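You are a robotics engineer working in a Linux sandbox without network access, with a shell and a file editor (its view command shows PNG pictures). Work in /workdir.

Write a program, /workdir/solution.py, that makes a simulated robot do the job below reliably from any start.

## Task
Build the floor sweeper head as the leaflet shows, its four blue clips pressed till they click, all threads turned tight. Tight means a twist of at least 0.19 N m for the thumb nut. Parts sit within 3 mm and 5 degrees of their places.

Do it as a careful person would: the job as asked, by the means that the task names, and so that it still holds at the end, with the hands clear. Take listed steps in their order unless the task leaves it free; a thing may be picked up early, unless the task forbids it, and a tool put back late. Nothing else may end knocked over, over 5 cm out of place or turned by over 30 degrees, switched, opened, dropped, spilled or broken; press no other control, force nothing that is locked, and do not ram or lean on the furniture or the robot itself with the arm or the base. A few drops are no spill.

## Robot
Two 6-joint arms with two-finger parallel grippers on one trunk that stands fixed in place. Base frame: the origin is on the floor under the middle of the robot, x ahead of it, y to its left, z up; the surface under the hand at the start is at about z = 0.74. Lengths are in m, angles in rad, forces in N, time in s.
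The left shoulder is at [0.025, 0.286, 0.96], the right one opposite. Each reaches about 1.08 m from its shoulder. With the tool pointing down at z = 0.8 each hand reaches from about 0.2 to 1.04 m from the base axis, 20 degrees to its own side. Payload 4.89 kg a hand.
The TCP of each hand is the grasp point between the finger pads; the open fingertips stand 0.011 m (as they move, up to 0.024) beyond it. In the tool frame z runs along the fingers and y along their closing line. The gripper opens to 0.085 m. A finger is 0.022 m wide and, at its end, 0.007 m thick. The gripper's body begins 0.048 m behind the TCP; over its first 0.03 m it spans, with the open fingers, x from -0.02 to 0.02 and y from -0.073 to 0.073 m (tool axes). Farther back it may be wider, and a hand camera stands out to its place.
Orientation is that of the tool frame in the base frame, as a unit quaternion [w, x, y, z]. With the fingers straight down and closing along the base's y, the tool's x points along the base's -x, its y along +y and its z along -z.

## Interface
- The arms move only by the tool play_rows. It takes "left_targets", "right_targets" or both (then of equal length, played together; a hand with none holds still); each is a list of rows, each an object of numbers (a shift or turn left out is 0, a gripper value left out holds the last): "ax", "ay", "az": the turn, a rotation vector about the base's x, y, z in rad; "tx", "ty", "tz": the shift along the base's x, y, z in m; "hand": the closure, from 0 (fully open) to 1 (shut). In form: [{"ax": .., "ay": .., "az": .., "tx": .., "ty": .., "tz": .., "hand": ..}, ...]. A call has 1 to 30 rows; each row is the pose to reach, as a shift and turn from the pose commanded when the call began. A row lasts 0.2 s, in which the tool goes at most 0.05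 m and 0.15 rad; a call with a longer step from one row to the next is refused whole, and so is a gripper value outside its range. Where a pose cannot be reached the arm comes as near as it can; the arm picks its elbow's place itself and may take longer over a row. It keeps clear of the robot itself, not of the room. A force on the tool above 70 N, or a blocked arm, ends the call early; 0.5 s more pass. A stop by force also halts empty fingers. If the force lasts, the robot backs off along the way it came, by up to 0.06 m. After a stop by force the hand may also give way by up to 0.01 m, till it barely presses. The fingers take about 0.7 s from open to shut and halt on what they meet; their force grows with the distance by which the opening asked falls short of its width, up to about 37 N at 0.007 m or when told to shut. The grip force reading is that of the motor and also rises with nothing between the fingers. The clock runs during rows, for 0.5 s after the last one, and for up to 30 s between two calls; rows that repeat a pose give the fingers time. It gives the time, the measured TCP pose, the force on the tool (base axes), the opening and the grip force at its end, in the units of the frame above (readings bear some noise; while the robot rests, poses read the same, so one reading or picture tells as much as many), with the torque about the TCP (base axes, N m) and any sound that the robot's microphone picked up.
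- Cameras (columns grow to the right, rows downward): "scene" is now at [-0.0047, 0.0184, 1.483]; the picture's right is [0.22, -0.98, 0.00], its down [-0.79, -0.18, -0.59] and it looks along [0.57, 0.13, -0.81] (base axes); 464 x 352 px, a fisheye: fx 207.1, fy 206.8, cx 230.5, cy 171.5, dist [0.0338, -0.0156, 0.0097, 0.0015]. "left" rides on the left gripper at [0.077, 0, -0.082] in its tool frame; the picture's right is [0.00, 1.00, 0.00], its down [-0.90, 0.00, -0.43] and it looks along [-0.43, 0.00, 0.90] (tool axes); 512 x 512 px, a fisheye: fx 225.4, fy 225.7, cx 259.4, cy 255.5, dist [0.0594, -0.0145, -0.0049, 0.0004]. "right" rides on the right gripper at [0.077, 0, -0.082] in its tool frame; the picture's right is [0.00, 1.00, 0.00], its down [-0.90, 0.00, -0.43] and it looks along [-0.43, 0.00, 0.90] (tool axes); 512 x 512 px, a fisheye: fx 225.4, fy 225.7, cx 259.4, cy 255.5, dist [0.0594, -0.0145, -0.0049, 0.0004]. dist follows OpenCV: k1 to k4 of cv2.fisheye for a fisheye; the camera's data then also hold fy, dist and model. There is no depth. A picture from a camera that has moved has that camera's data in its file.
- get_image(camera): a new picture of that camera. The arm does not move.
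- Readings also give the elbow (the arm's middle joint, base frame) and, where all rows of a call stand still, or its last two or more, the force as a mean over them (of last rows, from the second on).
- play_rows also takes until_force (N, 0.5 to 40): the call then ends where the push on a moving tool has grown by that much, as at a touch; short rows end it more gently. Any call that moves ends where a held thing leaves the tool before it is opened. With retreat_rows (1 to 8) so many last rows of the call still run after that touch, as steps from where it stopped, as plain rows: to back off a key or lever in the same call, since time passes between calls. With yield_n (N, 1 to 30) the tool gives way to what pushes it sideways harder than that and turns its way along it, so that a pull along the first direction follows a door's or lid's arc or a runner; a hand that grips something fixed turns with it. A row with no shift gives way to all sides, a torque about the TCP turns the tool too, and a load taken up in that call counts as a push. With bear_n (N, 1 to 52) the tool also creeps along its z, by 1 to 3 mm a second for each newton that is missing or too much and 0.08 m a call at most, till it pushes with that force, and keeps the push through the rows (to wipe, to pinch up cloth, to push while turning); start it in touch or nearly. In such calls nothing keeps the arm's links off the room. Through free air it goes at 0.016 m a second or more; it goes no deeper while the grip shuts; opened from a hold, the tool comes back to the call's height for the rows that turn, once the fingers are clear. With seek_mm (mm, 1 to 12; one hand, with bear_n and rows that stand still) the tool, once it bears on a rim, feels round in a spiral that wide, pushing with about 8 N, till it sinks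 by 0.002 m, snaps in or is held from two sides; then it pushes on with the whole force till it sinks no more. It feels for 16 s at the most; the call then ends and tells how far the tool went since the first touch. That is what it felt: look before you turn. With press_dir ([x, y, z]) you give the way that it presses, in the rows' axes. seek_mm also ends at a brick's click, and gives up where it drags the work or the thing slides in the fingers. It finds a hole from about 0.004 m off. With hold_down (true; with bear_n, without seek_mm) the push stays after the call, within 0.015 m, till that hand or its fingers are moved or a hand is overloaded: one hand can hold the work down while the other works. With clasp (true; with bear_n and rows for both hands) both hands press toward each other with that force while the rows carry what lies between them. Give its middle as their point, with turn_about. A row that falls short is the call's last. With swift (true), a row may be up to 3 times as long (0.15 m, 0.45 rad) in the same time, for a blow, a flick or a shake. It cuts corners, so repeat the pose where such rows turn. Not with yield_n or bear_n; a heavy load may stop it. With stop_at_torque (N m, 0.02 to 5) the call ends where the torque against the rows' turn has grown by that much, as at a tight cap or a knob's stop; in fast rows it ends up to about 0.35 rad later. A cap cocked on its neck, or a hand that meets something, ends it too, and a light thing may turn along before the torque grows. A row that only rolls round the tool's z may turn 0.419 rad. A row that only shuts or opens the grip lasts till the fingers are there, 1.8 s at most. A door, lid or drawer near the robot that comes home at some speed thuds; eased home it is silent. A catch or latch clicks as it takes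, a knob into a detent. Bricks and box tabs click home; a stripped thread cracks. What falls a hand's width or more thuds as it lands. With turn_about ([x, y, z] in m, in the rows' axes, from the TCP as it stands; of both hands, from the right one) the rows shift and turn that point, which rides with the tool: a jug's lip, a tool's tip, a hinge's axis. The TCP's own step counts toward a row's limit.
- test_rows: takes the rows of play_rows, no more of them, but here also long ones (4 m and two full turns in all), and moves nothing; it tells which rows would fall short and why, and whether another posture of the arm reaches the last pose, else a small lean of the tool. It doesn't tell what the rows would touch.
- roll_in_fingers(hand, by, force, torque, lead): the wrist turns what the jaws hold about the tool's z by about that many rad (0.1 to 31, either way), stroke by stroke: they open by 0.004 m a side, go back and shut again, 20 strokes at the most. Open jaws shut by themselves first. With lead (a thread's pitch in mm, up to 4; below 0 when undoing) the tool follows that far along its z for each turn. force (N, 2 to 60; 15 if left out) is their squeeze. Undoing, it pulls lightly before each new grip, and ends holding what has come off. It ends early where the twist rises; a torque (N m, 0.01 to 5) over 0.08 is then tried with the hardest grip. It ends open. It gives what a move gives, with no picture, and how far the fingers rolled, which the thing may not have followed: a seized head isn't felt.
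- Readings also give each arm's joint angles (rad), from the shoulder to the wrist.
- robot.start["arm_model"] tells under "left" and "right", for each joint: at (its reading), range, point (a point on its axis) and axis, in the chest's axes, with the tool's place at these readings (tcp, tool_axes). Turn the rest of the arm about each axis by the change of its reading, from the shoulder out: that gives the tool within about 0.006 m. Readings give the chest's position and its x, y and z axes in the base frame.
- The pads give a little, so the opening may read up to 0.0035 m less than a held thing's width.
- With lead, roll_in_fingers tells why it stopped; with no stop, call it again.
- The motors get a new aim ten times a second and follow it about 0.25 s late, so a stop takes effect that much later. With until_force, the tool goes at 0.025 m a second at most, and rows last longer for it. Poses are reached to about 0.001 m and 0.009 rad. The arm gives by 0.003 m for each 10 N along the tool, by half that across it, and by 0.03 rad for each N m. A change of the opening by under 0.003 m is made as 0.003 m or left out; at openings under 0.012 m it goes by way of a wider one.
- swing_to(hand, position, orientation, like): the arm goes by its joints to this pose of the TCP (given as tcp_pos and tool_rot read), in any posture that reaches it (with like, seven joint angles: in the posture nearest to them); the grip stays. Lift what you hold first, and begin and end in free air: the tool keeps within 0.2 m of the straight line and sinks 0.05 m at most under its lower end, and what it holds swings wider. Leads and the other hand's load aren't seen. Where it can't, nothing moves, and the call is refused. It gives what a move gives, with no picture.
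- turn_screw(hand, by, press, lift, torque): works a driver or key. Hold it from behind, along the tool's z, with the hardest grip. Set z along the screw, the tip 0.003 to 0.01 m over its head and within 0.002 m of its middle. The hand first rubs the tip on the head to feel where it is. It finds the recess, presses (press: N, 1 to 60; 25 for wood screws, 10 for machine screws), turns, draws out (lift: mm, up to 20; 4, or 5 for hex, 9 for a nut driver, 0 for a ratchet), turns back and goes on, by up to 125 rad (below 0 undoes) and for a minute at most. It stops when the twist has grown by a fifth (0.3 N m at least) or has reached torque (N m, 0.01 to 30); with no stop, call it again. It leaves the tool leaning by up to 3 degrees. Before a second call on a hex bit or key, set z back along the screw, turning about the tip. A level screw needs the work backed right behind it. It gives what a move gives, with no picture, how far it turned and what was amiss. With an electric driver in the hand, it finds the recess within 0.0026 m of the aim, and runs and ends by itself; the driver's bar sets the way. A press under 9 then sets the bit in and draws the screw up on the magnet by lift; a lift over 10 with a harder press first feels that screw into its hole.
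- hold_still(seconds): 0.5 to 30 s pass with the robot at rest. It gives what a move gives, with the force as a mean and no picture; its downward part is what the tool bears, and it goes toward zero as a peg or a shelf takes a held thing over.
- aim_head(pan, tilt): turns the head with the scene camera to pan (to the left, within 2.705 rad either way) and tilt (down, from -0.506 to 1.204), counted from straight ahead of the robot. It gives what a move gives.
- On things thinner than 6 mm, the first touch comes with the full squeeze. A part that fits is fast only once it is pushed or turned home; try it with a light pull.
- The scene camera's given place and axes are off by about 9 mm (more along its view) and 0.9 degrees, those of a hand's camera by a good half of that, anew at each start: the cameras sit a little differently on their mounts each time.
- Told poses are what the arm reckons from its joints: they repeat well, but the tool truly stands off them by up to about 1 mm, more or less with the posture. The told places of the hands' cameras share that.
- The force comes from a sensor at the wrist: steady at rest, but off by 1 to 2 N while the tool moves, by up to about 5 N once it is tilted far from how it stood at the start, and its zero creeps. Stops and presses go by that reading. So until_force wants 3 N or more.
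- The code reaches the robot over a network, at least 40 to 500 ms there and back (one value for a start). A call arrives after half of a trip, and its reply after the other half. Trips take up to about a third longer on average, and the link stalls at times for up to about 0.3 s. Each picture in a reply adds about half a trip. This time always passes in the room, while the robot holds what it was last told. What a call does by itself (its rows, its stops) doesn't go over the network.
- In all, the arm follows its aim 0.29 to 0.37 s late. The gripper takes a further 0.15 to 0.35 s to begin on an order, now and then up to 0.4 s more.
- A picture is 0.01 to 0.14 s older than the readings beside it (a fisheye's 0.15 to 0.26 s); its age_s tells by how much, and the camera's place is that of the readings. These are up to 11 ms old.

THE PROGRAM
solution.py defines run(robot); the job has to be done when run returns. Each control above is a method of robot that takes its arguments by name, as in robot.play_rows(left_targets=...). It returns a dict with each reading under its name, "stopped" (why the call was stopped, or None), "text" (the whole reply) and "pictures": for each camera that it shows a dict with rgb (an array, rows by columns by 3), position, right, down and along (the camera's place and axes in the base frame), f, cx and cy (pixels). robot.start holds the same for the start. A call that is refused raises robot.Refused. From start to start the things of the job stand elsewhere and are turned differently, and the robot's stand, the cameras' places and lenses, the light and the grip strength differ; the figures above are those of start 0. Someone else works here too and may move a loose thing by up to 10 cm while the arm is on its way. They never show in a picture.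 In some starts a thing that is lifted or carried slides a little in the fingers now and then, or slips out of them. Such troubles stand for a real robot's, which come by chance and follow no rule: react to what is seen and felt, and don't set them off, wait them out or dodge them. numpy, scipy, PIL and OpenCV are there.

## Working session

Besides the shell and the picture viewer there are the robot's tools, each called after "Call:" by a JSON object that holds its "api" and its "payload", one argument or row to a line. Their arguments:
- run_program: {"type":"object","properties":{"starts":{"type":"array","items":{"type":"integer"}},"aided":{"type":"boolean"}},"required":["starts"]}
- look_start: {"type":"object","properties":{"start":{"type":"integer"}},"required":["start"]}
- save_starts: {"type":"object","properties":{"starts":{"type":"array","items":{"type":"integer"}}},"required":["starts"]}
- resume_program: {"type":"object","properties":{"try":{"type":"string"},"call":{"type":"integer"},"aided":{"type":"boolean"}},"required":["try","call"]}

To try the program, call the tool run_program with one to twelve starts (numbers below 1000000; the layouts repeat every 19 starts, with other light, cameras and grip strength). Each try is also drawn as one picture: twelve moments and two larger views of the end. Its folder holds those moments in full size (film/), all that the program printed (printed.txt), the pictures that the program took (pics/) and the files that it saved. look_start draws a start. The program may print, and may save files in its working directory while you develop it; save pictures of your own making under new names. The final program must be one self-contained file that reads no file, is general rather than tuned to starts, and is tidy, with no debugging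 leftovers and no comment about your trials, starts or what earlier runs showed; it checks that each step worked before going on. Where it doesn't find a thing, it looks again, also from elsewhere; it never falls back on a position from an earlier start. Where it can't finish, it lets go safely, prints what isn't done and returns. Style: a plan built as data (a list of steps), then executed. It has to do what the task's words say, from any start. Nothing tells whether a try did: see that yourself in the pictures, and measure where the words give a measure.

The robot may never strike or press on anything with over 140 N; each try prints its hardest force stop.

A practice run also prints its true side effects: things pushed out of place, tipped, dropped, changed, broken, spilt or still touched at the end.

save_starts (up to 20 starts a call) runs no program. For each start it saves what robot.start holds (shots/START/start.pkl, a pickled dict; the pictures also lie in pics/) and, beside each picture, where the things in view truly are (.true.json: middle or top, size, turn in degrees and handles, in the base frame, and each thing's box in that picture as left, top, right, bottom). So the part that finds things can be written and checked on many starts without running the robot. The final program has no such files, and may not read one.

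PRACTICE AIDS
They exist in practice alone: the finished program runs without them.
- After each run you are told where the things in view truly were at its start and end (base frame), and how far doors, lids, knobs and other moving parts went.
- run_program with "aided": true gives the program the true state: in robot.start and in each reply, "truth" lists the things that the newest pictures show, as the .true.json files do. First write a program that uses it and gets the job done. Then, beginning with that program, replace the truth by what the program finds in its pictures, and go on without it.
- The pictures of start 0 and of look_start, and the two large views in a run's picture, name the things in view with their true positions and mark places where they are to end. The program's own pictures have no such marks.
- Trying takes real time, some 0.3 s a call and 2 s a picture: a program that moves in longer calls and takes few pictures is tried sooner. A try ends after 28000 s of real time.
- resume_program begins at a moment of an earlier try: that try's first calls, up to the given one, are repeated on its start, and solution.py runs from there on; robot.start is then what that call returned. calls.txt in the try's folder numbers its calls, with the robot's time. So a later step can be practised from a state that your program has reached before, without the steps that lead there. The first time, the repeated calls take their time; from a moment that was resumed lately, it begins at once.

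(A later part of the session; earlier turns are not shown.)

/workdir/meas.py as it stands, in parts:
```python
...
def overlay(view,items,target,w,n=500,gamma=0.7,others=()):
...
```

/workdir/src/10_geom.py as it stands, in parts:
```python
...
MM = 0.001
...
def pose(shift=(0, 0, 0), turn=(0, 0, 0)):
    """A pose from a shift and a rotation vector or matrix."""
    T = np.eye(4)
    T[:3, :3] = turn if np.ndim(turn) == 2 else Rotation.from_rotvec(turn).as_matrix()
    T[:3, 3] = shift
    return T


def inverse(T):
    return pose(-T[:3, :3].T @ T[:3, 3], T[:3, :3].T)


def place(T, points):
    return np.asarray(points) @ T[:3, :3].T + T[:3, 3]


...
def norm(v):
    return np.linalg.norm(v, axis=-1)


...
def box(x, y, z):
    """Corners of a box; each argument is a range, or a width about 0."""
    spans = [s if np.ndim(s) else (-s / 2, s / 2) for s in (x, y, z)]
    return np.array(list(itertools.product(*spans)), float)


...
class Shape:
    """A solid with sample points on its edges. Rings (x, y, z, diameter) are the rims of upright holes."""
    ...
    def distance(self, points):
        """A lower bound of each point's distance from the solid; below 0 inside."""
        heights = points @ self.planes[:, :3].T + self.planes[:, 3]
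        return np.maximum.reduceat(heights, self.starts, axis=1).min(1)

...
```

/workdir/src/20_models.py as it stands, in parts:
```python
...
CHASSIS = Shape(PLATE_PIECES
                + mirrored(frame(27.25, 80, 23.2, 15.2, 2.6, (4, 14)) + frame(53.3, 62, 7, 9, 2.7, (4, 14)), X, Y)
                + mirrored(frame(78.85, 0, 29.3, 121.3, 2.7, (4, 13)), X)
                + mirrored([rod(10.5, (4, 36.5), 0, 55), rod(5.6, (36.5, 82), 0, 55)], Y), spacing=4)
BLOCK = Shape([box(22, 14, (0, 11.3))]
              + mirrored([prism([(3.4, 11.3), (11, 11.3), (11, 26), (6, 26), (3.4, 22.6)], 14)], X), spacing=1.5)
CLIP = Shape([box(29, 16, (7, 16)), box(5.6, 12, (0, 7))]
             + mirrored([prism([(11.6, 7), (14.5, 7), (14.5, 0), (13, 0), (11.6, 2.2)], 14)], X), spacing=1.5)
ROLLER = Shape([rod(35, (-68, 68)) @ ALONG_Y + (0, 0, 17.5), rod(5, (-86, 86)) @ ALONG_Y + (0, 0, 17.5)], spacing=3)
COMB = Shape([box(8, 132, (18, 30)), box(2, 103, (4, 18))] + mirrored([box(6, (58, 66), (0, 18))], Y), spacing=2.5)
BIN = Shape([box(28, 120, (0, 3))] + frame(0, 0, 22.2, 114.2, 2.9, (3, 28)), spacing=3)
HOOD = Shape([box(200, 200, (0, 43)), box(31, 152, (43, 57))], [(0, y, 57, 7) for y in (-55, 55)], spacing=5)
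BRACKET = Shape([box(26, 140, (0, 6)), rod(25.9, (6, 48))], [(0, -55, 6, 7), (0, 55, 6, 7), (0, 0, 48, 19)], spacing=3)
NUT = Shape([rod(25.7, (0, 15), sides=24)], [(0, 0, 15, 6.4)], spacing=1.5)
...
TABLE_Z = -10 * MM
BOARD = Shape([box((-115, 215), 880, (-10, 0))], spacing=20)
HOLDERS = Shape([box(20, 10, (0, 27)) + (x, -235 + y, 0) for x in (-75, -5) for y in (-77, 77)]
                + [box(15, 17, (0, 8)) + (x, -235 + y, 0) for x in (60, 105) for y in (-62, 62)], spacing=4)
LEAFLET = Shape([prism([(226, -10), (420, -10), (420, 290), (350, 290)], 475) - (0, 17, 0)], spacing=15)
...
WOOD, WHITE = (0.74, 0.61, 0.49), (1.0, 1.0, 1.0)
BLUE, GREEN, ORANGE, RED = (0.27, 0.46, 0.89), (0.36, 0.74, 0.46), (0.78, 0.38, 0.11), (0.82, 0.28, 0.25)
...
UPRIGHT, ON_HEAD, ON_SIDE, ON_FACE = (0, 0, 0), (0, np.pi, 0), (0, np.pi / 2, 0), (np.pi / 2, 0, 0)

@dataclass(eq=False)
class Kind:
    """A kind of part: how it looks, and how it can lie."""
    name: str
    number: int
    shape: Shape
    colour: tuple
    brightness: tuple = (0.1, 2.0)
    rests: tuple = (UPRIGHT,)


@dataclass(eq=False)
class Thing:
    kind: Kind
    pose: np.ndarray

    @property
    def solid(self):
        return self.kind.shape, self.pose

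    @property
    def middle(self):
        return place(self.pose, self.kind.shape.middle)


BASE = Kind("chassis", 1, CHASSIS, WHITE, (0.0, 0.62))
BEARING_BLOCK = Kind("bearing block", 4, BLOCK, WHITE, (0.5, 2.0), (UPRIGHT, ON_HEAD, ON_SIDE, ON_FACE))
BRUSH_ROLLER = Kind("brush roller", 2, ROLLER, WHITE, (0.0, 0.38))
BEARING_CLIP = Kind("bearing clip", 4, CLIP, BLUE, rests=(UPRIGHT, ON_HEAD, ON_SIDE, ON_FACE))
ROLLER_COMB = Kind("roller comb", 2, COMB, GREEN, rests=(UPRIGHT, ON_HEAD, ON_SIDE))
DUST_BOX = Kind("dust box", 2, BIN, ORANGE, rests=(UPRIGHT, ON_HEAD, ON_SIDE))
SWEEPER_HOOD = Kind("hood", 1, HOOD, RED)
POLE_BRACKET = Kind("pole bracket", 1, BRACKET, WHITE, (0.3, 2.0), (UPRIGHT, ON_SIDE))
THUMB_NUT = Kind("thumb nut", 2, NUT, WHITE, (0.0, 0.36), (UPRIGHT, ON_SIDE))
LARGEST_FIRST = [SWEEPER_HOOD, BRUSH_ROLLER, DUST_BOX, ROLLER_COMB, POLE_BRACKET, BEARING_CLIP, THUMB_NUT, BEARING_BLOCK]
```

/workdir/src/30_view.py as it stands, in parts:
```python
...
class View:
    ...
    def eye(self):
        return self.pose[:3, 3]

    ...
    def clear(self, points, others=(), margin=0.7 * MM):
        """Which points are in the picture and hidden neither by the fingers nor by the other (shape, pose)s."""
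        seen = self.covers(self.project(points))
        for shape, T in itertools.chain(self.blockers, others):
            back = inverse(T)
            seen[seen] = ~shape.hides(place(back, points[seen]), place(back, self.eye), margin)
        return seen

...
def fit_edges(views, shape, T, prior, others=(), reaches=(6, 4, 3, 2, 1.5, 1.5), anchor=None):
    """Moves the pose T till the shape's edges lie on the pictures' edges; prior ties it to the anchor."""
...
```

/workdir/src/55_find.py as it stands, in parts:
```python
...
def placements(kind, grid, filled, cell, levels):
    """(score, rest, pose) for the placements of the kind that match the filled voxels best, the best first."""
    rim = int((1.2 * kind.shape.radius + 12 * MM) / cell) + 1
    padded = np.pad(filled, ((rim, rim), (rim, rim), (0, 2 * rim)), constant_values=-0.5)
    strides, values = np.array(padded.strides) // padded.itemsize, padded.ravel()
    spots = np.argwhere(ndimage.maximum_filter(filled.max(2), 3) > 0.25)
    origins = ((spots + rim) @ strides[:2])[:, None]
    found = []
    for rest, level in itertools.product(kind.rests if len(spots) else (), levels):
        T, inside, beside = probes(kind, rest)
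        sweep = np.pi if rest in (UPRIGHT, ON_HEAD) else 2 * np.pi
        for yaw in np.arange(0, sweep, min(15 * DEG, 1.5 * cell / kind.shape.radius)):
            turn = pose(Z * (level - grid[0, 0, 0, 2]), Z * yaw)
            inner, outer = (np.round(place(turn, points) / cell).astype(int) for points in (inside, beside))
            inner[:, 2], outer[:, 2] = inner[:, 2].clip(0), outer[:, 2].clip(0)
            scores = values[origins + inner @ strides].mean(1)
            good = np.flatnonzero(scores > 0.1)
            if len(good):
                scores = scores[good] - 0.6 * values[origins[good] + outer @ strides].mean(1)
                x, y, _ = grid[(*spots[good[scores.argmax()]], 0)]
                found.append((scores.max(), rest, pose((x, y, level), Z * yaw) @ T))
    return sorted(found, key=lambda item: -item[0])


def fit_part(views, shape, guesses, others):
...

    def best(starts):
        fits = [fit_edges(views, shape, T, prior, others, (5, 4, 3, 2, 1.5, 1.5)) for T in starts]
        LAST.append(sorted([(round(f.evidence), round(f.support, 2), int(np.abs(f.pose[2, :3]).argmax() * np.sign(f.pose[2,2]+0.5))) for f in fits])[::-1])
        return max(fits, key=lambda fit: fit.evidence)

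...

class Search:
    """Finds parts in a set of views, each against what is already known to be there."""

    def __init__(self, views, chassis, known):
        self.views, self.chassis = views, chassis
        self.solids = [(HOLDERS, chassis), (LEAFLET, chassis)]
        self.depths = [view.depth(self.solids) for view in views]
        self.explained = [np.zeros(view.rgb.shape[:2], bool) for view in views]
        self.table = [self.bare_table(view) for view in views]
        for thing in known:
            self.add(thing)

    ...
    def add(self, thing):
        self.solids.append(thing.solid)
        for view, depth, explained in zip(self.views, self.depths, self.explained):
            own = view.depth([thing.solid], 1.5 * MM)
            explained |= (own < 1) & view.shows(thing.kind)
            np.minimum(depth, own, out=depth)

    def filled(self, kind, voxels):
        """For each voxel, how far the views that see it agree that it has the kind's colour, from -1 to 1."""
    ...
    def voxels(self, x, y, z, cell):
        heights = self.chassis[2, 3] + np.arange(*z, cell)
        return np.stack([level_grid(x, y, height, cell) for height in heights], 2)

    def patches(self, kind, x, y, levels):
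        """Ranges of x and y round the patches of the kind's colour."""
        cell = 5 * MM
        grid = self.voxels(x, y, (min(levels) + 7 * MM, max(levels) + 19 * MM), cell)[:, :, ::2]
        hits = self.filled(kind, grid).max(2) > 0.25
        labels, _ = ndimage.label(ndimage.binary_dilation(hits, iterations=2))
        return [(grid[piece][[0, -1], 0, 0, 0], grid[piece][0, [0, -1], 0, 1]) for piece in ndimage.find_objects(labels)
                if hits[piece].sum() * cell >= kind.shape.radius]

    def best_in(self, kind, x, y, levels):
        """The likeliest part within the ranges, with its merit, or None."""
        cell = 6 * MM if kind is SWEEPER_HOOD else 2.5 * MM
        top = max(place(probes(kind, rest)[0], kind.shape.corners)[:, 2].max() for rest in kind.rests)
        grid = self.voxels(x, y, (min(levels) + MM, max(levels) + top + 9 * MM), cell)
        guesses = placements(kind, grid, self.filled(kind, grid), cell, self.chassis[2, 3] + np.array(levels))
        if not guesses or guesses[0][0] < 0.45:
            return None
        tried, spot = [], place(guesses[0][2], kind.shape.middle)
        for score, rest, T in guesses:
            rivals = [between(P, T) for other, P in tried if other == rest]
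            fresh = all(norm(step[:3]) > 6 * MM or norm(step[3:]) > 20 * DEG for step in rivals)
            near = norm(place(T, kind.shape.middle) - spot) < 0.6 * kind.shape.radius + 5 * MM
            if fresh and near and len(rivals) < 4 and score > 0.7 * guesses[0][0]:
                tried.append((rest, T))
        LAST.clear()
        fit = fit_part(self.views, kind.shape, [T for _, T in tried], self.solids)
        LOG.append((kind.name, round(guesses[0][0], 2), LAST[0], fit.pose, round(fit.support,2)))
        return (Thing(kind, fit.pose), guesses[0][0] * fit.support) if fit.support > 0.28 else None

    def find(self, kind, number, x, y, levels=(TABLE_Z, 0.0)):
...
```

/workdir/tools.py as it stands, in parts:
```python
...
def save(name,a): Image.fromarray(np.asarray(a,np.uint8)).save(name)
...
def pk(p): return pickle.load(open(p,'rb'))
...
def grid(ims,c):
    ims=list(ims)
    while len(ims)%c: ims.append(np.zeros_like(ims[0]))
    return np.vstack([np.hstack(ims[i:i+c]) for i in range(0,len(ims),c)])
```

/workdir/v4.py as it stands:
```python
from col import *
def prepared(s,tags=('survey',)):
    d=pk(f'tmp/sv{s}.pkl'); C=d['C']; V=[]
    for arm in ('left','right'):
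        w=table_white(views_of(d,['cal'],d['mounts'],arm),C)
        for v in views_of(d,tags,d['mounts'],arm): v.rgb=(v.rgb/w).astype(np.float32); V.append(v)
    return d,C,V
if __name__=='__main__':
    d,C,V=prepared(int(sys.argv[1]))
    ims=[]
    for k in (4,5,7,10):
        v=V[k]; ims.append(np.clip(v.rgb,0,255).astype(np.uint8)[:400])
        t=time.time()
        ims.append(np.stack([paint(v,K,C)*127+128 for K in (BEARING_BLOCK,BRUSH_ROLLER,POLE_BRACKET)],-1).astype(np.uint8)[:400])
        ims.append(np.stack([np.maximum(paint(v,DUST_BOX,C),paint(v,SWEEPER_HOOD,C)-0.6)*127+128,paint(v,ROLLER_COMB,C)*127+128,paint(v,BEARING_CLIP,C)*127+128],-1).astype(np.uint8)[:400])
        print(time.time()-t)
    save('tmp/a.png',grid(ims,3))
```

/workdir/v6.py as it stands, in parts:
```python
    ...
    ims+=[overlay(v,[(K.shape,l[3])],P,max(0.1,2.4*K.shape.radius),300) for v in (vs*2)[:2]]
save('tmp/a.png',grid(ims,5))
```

```bash
cd /workdir && python - <<'EOF'
s=open('src/10_geom.py').read()
s+='''

def clearance(moving, solids, enough=15 * MM):
    """The least distance between two lists of (shape, pose)s, below 0 where they overlap, and at most enough."""
    least = enough
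    for (a, A), (b, B) in itertools.product(moving, solids):
        if norm(place(A, a.middle) - place(B, b.middle)) < a.radius + b.radius + least:
            for points, solid in ((place(inverse(B) @ A, a.points), b), (place(inverse(A) @ B, b.points), a)):
                points = points[np.all((points > solid.low - enough) & (points < solid.high + enough), 1)]
                least = solid.distance(points).min(initial=least)
    return least


def lowest(solids):
    return min(place(T, shape.corners)[:, 2].min() for shape, T in solids)


def highest(solids):
    return max(place(T, shape.corners)[:, 2].max() for shape, T in solids)
'''
open('src/10_geom.py','w').write(s)

s=open('src/20_models.py').read()
i=s.index('@dataclass(eq=False)\nclass Kind')
s=s[:i]+'''@dataclass(eq=False)
class Kind:
    """A kind of part. Its sites are where it can be gripped: the closing line, the point between the fingertips
    and the width there, in mm, the best first. Its rests are the ways it can lie."""
    name: str
    number: int
    shape: Shape
    colour: tuple
    brightness: tuple = (0.1, 2.0)
    rests: tuple = (UPRIGHT,)
    sites: list = field(default_factory=list)


@dataclass(eq=False)
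class Thing:
    kind: Kind
    pose: np.ndarray

    @property
    def solid(self):
        return self.kind.shape, self.pose

    @property
    def middle(self):
        return place(self.pose, self.kind.shape.middle)


ANY_REST = (UPRIGHT, ON_SIDE, ON_FACE, ON_HEAD)
STATIONS = (0, -16, 16, -32, 32)
BASE = Kind("chassis", 1, CHASSIS, WHITE, (0.0, 0.62))
BEARING_BLOCK = Kind("bearing block", 4, BLOCK, WHITE, (0.5, 2.0), ANY_REST,
                     [(X, (0, 0, 13), 22), (Y, (0, 0, 13), 14), (Z, (0, 0, 13), 26)])
BRUSH_ROLLER = Kind("brush roller", 2, ROLLER, WHITE, (0.0, 0.38), sites=[(X, (0, y, 11), 35) for y in STATIONS])
BEARING_CLIP = Kind("bearing clip", 4, CLIP, BLUE, rests=ANY_REST,
                    sites=[(X, (0, 0, 7), 29), (Y, (0, 0, 8), 16), (Z, (0, 0, 8), 16)])
ROLLER_COMB = Kind("roller comb", 2, COMB, GREEN, rests=(UPRIGHT, ON_SIDE, ON_HEAD),
                   sites=[(X, (0, y, 22), 8) for y in STATIONS])
DUST_BOX = Kind("dust box", 2, BIN, ORANGE, rests=(UPRIGHT, ON_SIDE, ON_HEAD),
                sites=[(X, (x, y, 13), 2.9) for y in STATIONS for x in (-12.55, 12.55)])
SWEEPER_HOOD = Kind("hood", 1, HOOD, RED, sites=[(X, (0, 0, 45), 31)])
POLE_BRACKET = Kind("pole bracket", 1, BRACKET, WHITE, (0.3, 2.0), (UPRIGHT, ON_SIDE),
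                    [(X, (0, y, 1.5), 26) for y in (0, -16, 16)])
THUMB_NUT = Kind("thumb nut", 2, NUT, WHITE, (0.0, 0.36), (UPRIGHT, ON_SIDE),
                 [((np.cos(a), np.sin(a), 0), (0, 0, 5), 25.7) for a in np.arange(8) * np.pi / 8])
LARGEST_FIRST = [SWEEPER_HOOD, BRUSH_ROLLER, DUST_BOX, ROLLER_COMB, POLE_BRACKET, BEARING_CLIP, THUMB_NUT, BEARING_BLOCK]
'''
s=s.replace('''BOARD = Shape(''','''TABLE = Shape([box(1200, 1600, (-60, -10))], spacing=400)
BOARD = Shape(''')
open('src/20_models.py','w').write(s)

s=open('src/55_find.py').read()
s=s.replace("constant_values=-0.5)","constant_values=0.0)")
s=s.replace('''        return [(grid[piece][[0, -1], 0, 0, 0], grid[piece][0, [0, -1], 0, 1]) for piece in ndimage.find_objects(labels)
                if hits[piece].sum() * cell >= kind.shape.radius]''','''        rim = np.array([-0.3, 0.3]) * kind.shape.radius
        return [(grid[piece][[0, -1], 0, 0, 0] + rim, grid[piece][0, [0, -1], 0, 1] + rim)
                for piece in ndimage.find_objects(labels) if hits[piece].sum() * cell >= kind.shape.radius]''')
s=s.replace('''        return (Thing(kind, fit.pose), guesses[0][0] * fit.support) if fit.support > 0.28 else None
''','''        if fit.support < 0.28 or clearance([(kind.shape, fit.pose)], self.solids[1:]) < -2.5 * MM:
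            return None
        return Thing(kind, fit.pose), guesses[0][0] * fit.support
''').replace("self.solids = [(HOLDERS, chassis), (LEAFLET, chassis)]","self.solids = [(LEAFLET, chassis), (HOLDERS, chassis)]")
i=s.index("        found = []\n        while len(found) < number")
s=s[:i]+'''        found = []
        while len(found) < number and any(bests):
            found.append(max(filter(None, bests), key=lambda best: best[1])[0])
            self.add(found[-1])
            for i, best in enumerate(bests):
                if len(found) < number and best and norm(best[0].middle - found[-1].middle) < 2 * kind.shape.radius:
                    bests[i] = self.best_in(kind, *patches[i], levels)
        return found
LOG = []
LAST = []
'''
open('src/55_find.py','w').write(s)
EOF
export OMP_NUM_THREADS=1 OPENBLAS_NUM_THREADS=1; (python t_find.py 0 1 3 4 8 > tmp/o1.txt &  python t_find.py 9 11 13 14 17 > tmp/o2.txt; wait); cat tmp/o1.txt tmp/o2.txt | grep -v "brush roller"
```

```text
0 26.0 [2.5, 1.4, 3.1, 1.6, 3.8, 3.2, 1.7, 7.5] rejected [('oller', 0.94, 0.59), ('oller', 0.92, 0.56), ('b nut', 0.74, 0.21), ('b nut', 0.66, 0.19), ('block', 0.54, 0.19), ('block', 0.52, 0.35)]
1 27.7 [2.7, 1.5, 3.3, 1.7, 4.5, 3.9, 1.8, 7.1] rejected [('oller', 1.0, 0.6), ('oller', 0.95, 0.64), ('b nut', 0.73, 0.39), ('b nut', 0.74, 0.33), ('block', 0.59, 0.36), ('block', 0.54, 0.24), ('block', 0.54, 0.21), ('block', 0.59, 0.18)]
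    nut not in truth 1.03 0.59
  !! bearing block [-0.7  0.2  0.3] yaw 0.2 tilt 179 0 0.75 0.41 [(87, 0.41, -2), (64, 0.32, 2), (44, 0.31, -2)]
  MISSING roller comb [(1.09, [(266, 0.51, 2), (266, 0.51, 2), (159, 0.41, 2)]), (1.06, [(272, 0.55, 2), (270, 0.55, 2), (174, 0.44, 2), (170, 0.43, 2), (39, 0.23, -2)])]
3 27.1 [2.5, 1.5, 3.0, 1.4, 5.1, 3.3, 2.2, 6.8] rejected [('oller', 1.06, 0.57), ('oller', 1.01, 0.57), (' comb', 1.09, 0.51), (' comb', 1.06, 0.55), ('b nut', 0.74, 0.26), ('b nut', 0.72, 0.28), ('block', 0.91, 0.6), ('block', 0.49, 0.19), ('block', 0.64, 0.2)]
  MISSING roller comb [(1.1, [(296, 0.55, 2), (296, 0.55, 2), (100, 0.32, 2)]), (0.94, [(206, 0.36, -2), (141, 0.37, 2), (58, 0.27, 2), (46, 0.26, 2)])]
4 29.4 [3.4, 2.0, 4.5, 2.5, 4.2, 4.7, 1.6, 4.9] rejected [('oller', 1.07, 0.61), ('oller', 1.03, 0.59), (' comb', 1.1, 0.55), ('b nut', 0.75, 0.2), ('b nut', 0.72, 0.24), ('block', 0.75, 0.58), ('block', 0.47, 0.15)]
8 25.7 [2.9, 1.7, 4.1, 2.0, 4.3, 3.8, 1.9, 3.8] rejected [('oller', 1.02, 0.59), ('oller', 0.94, 0.57), (' comb', 0.96, 0.56), ('b nut', 0.74, 0.32), ('b nut', 0.67, 0.21), ('block', 0.53, 0.47)]
  MISSING roller comb [(0.93, [(310, 0.55, 2), (146, 0.31, -2), (123, 0.34, 2), (99, 0.27, -2), (94, 0.3, 2), (36, 0.24, 2)]), (0.95, [(358, 0.62, 2), (358, 0.62, 2), (183, 0.44, 2), (165, 0.41, 2)])]
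9 27.0 [3.1, 1.9, 3.4, 2.3, 4.4, 3.8, 2.1, 4.7] rejected [('oller', 1.04, 0.57), ('oller', 0.98, 0.63), (' comb', 0.95, 0.62), ('b nut', 0.75, 0.37), ('b nut', 0.72, 0.25), ('block', 0.51, 0.42)]
  MISSING pole bracket [(0.57, [(54, 0.26, 2), (-13, 0.18, 0), (-22, 0.18, 2), (-32, 0.15, 0), (-39, 0.15, 0), (-48, 0.15, 2), (-55, 0.14, 2), (-74, 0.1, 0)])]
11 25.9 [2.9, 1.6, 2.7, 2.0, 4.0, 3.4, 2.0, 5.9] rejected [('oller', 1.02, 0.41), ('oller', 0.96, 0.48), ('acket', 0.57, 0.28), ('b nut', 0.74, 0.23), ('b nut', 0.69, 0.17), ('block', 0.98, 0.38), ('block', 0.64, 0.26), ('block', 0.69, 0.26), ('block', 0.61, 0.21)]
13 28.5 [2.7, 1.4, 4.4, 2.1, 4.7, 4.1, 1.7, 6.1] rejected [('oller', 1.03, 0.54), ('oller', 1.02, 0.54), ('t box', 0.76, 0.51), ('b nut', 0.74, 0.28), ('b nut', 0.71, 0.28), ('block', 0.6, 0.26), ('block', 0.52, 0.08), ('block', 0.57, 0.16)]
    nut not in truth 0.98 0.61
     bearing block [-0.3  0.3  0.4] yaw -0.8 tilt 1 0 0.49 0.53 [(237, 0.53, 2), (237, 0.52, 2), (224, 0.5, 2)]
  MISSING roller comb [(1.02, [(296, 0.58, 2), (295, 0.58, 2), (203, 0.48, 2), (199, 0.48, 2), (22, 0.22, -2), (4, 0.2, -2)]), (0.93, [(502, 0.57, 0), (439, 0.52, 0), (327, 0.49, 0), (242, 0.41, 0), (109, 0.28, -2), (101, 0.28, -2), (58, 0.25, 2)])]
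14 28.3 [2.5, 1.5, 3.2, 3.4, 5.3, 4.3, 1.6, 5.2] rejected [('oller', 1.03, 0.68), ('oller', 0.99, 0.61), (' comb', 1.02, 0.59), ('b nut', 0.73, 0.24), ('b nut', 0.72, 0.21), ('block', 0.58, 0.27), ('block', 0.59, 0.25), ('block', 0.52, 0.16)]
    nut not in truth 0.79 0.6
  MISSING roller comb [(1.07, [(258, 0.5, 2), (258, 0.5, 2), (144, 0.4, 2)]), (1.05, [(294, 0.56, 2), (294, 0.56, 2), (250, 0.51, 2), (250, 0.51, 2), (79, 0.26, -2), (41, 0.23, -2)])]
17 27.0 [2.8, 1.7, 3.7, 1.4, 4.4, 2.9, 1.7, 7.1] rejected [('oller', 1.05, 0.53), ('oller', 1.0, 0.52), (' comb', 1.07, 0.5), (' comb', 1.05, 0.56), ('b nut', 0.74, 0.25), ('b nut', 0.71, 0.21), ('block', 0.53, 0.2), ('block', 1.06, 0.6), ('block', 0.49, 0.24)]
```

```bash
cd /workdir && sed -i 's/self.solids\[1:\]) < -2.5 \* MM/self.solids[2:]) < -2.5 * MM/' src/55_find.py && cat > v7.py <<'EOF'
from t_find import *
d,C,V=prepared(11)
kinds={k.name:k for k in LARGEST_FIRST}
known=[Thing(kinds[n],T) for n,T in pk('tmp/things11.pkl') if n in ('hood','dust box')]
S=Search(V,C,[Thing(BASE,C)]+known)
K=POLE_BRACKET
print(S.patches(K,C[0,3]+np.array([-0.26,0.33]),C[1,3]+np.array([-0.58,0.6]),(TABLE_Z,0)))
g=S.voxels((0.36,0.6),(0.2,0.36),(-0.009,0.055),0.0025); f=S.filled(K,g)
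ims=[cv2.resize((f[:,:,k]*127+128).astype(np.uint8),None,fx=4,fy=4,interpolation=0)[...,None].repeat(3,2) for k in (1,5,8,12,16,21)]
P=np.array([0.476,0.279,0.76]); vs=sorted([v for v in V if v.clear(P[None])[0]],key=lambda v:norm(v.eye-P))
a=grid(ims,6); b=grid([overlay(v,[],P,0.2,384) for v in vs[:4]],4)
save('tmp/a.png',np.vstack([a[:,:1536],b[:,:a.shape[1]]]))
EOF
python v7.py
```

```text
[(array([0.37301122, 0.57809115]), array([0.21221845, 0.35229838])), (array([0.39301122, 0.49809115]), array([0.16721845, 0.25229838])), (array([0.43801122, 0.59309115]), array([0.43221845, 0.52729838])), (array([0.45801122, 0.53809115]), array([-0.29278155, -0.09770162])), (array([0.54301122, 0.70309115]), array([0.59221845, 0.66229838])), (array([0.55801122, 0.81309115]), array([-0.48778155, -0.36270162])), (array([0.69801122, 0.80309115]), array([0.58221845, 0.66229838])), (array([0.75801122, 0.87809115]), array([-0.03778155,  0.30729838])), (array([0.75801122, 0.86809115]), array([0.27721845, 0.40729838]))]
```

View /workdir/tmp/a.png

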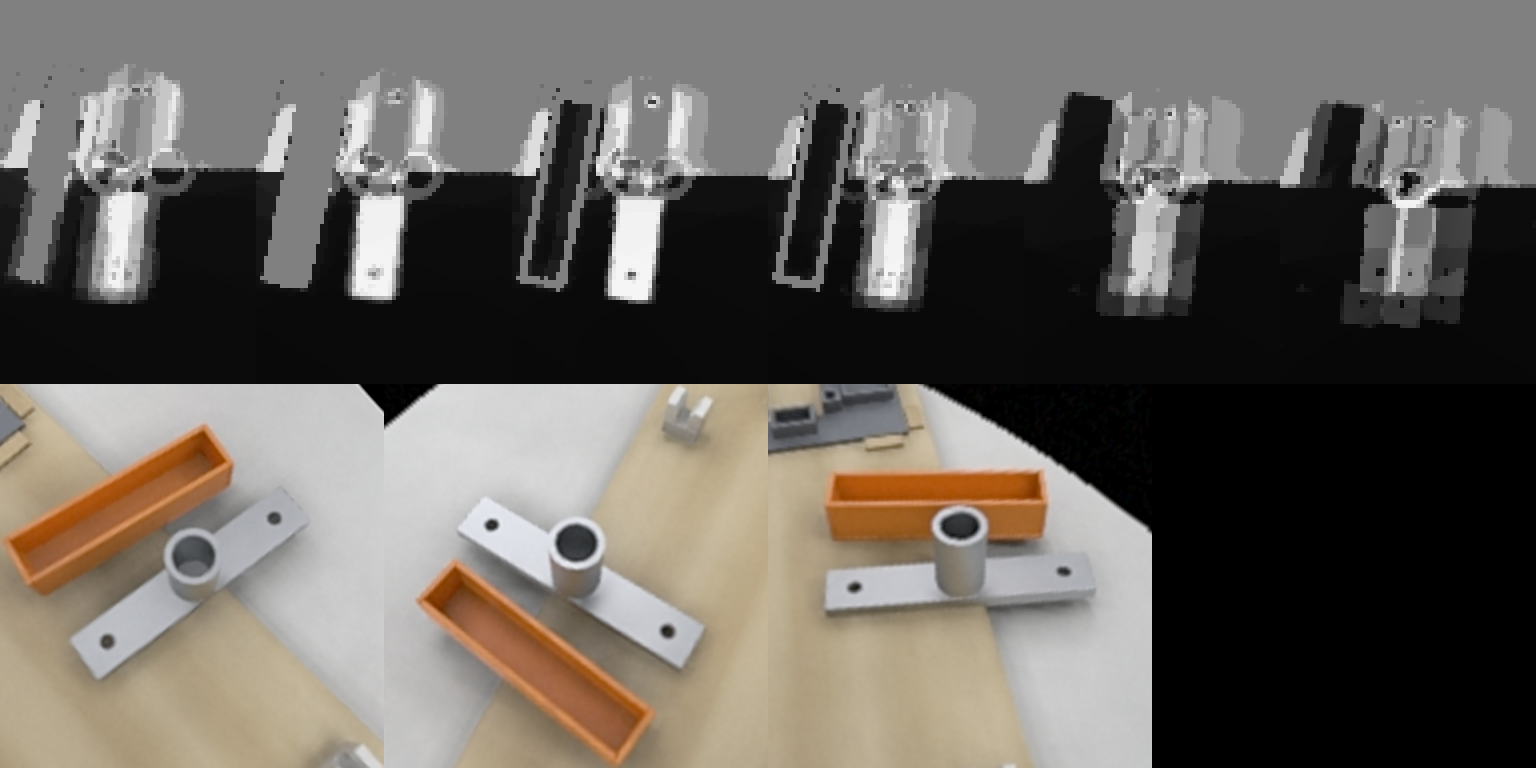

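```bash
cd /workdir && python - <<'EOF'
s=open('src/55_find.py').read()
i=s.index("    def best(starts):"); j=s.index("class Search")
s=s[:i]+'''    def best(starts, reaches=(5, 4, 3, 2, 1.5, 1.5)):
        fits = [fit_edges(views, shape, T, prior, others, reaches) for T in starts]
        LAST.append(sorted([(round(f.evidence), round(f.support, 2), int(np.abs(f.pose[2, :3]).argmax() * np.sign(f.pose[2,2]+0.5))) for f in fits])[::-1])
        return max(fits, key=lambda fit: fit.evidence)

    fit = best(guesses)
    for axis in np.eye(3)[shape.high - shape.low > 0.1]:
        slid = best([fit.pose @ pose(axis * far * MM) for far in range(-55, 56, 5)], (2.5,))
        fit = best([fit.pose, slid.pose])
    return fit


'''+s[j:]
open('src/55_find.py','w').write(s)
s=open('src/20_models.py').read()
s=s.replace('BRACKET, WHITE, (0.3, 2.0), (UPRIGHT','BRACKET, WHITE, (0.1, 2.0), (UPRIGHT')
open('src/20_models.py','w').write(s)
EOF
export OMP_NUM_THREADS=1 OPENBLAS_NUM_THREADS=1; (python t_find.py 0 1 3 4 8 > tmp/o1.txt &  python t_find.py 9 11 13 14 17 > tmp/o2.txt; wait); cat tmp/o1.txt tmp/o2.txt | grep -v "brush roller" | sed 's/rejected.*//'
cat > v8.py <<'EOF'
from t_find import *
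ims=[]
for s in range(19):
  if os.path.exists(f'tmp/things{s}.pkl'):
    for n,T in pk(f'tmp/things{s}.pkl'):
        if n=='bearing block' and T[2,2]<0.9:
            d,C,V=prepared(s); P=place(T,BLOCK.middle); print(s,P-C[:3,3])
            vs=sorted([v for v in V if v.clear(P[None])[0]],key=lambda v:norm(v.eye-P))
            ims+=[overlay(v,[(BLOCK,T)],P,0.08,300) for v in (vs*2)[:5]]
if ims: save('tmp/a.png',grid(ims,5))
EOF
python v8.py
```

```text
0 30.5 [3.6, 2.7, 3.3, 2.2, 5.2, 3.9, 1.3, 6.5] 
1 33.3 [3.1, 3.2, 4.4, 2.5, 6.2, 3.3, 0.9, 8.4] 
    nut not in truth 1.03 0.59
  !! bearing block [-0.7  0.2  0.2] yaw 0.5 tilt 179 0 0.75 0.41 [(87, 0.41, -2), (64, 0.32, 2), (44, 0.31, -2)]
3 33.1 [3.4, 3.6, 4.1, 2.8, 5.9, 3.0, 1.1, 7.6] 
4 30.4 [3.6, 3.1, 4.7, 3.1, 5.6, 3.2, 1.0, 4.5] 
8 30.1 [2.9, 3.3, 4.8, 3.0, 5.9, 4.4, 1.0, 3.7] 
9 30.0 [3.3, 3.2, 3.7, 2.9, 5.6, 3.7, 1.5, 4.5] 
11 33.8 [2.7, 2.3, 2.8, 3.0, 6.2, 4.7, 1.4, 9.4] 
13 36.7 [3.5, 3.6, 6.6, 2.4, 6.9, 5.0, 1.1, 6.1] 
    nut not in truth 0.98 0.61
     bearing block [-0.3  0.4  0.4] yaw -0.6 tilt 1 0 0.49 0.53 [(237, 0.53, 2), (237, 0.53, 2), (226, 0.5, 2)]
14 30.6 [3.1, 2.9, 4.0, 3.1, 6.1, 3.1, 1.0, 6.0] 
    nut not in truth 0.79 0.6
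17 27.7 [2.9, 2.6, 3.9, 2.5, 4.4, 2.9, 0.9, 6.1] 
1 [-0.11457071  0.40669454  0.01336565]
```

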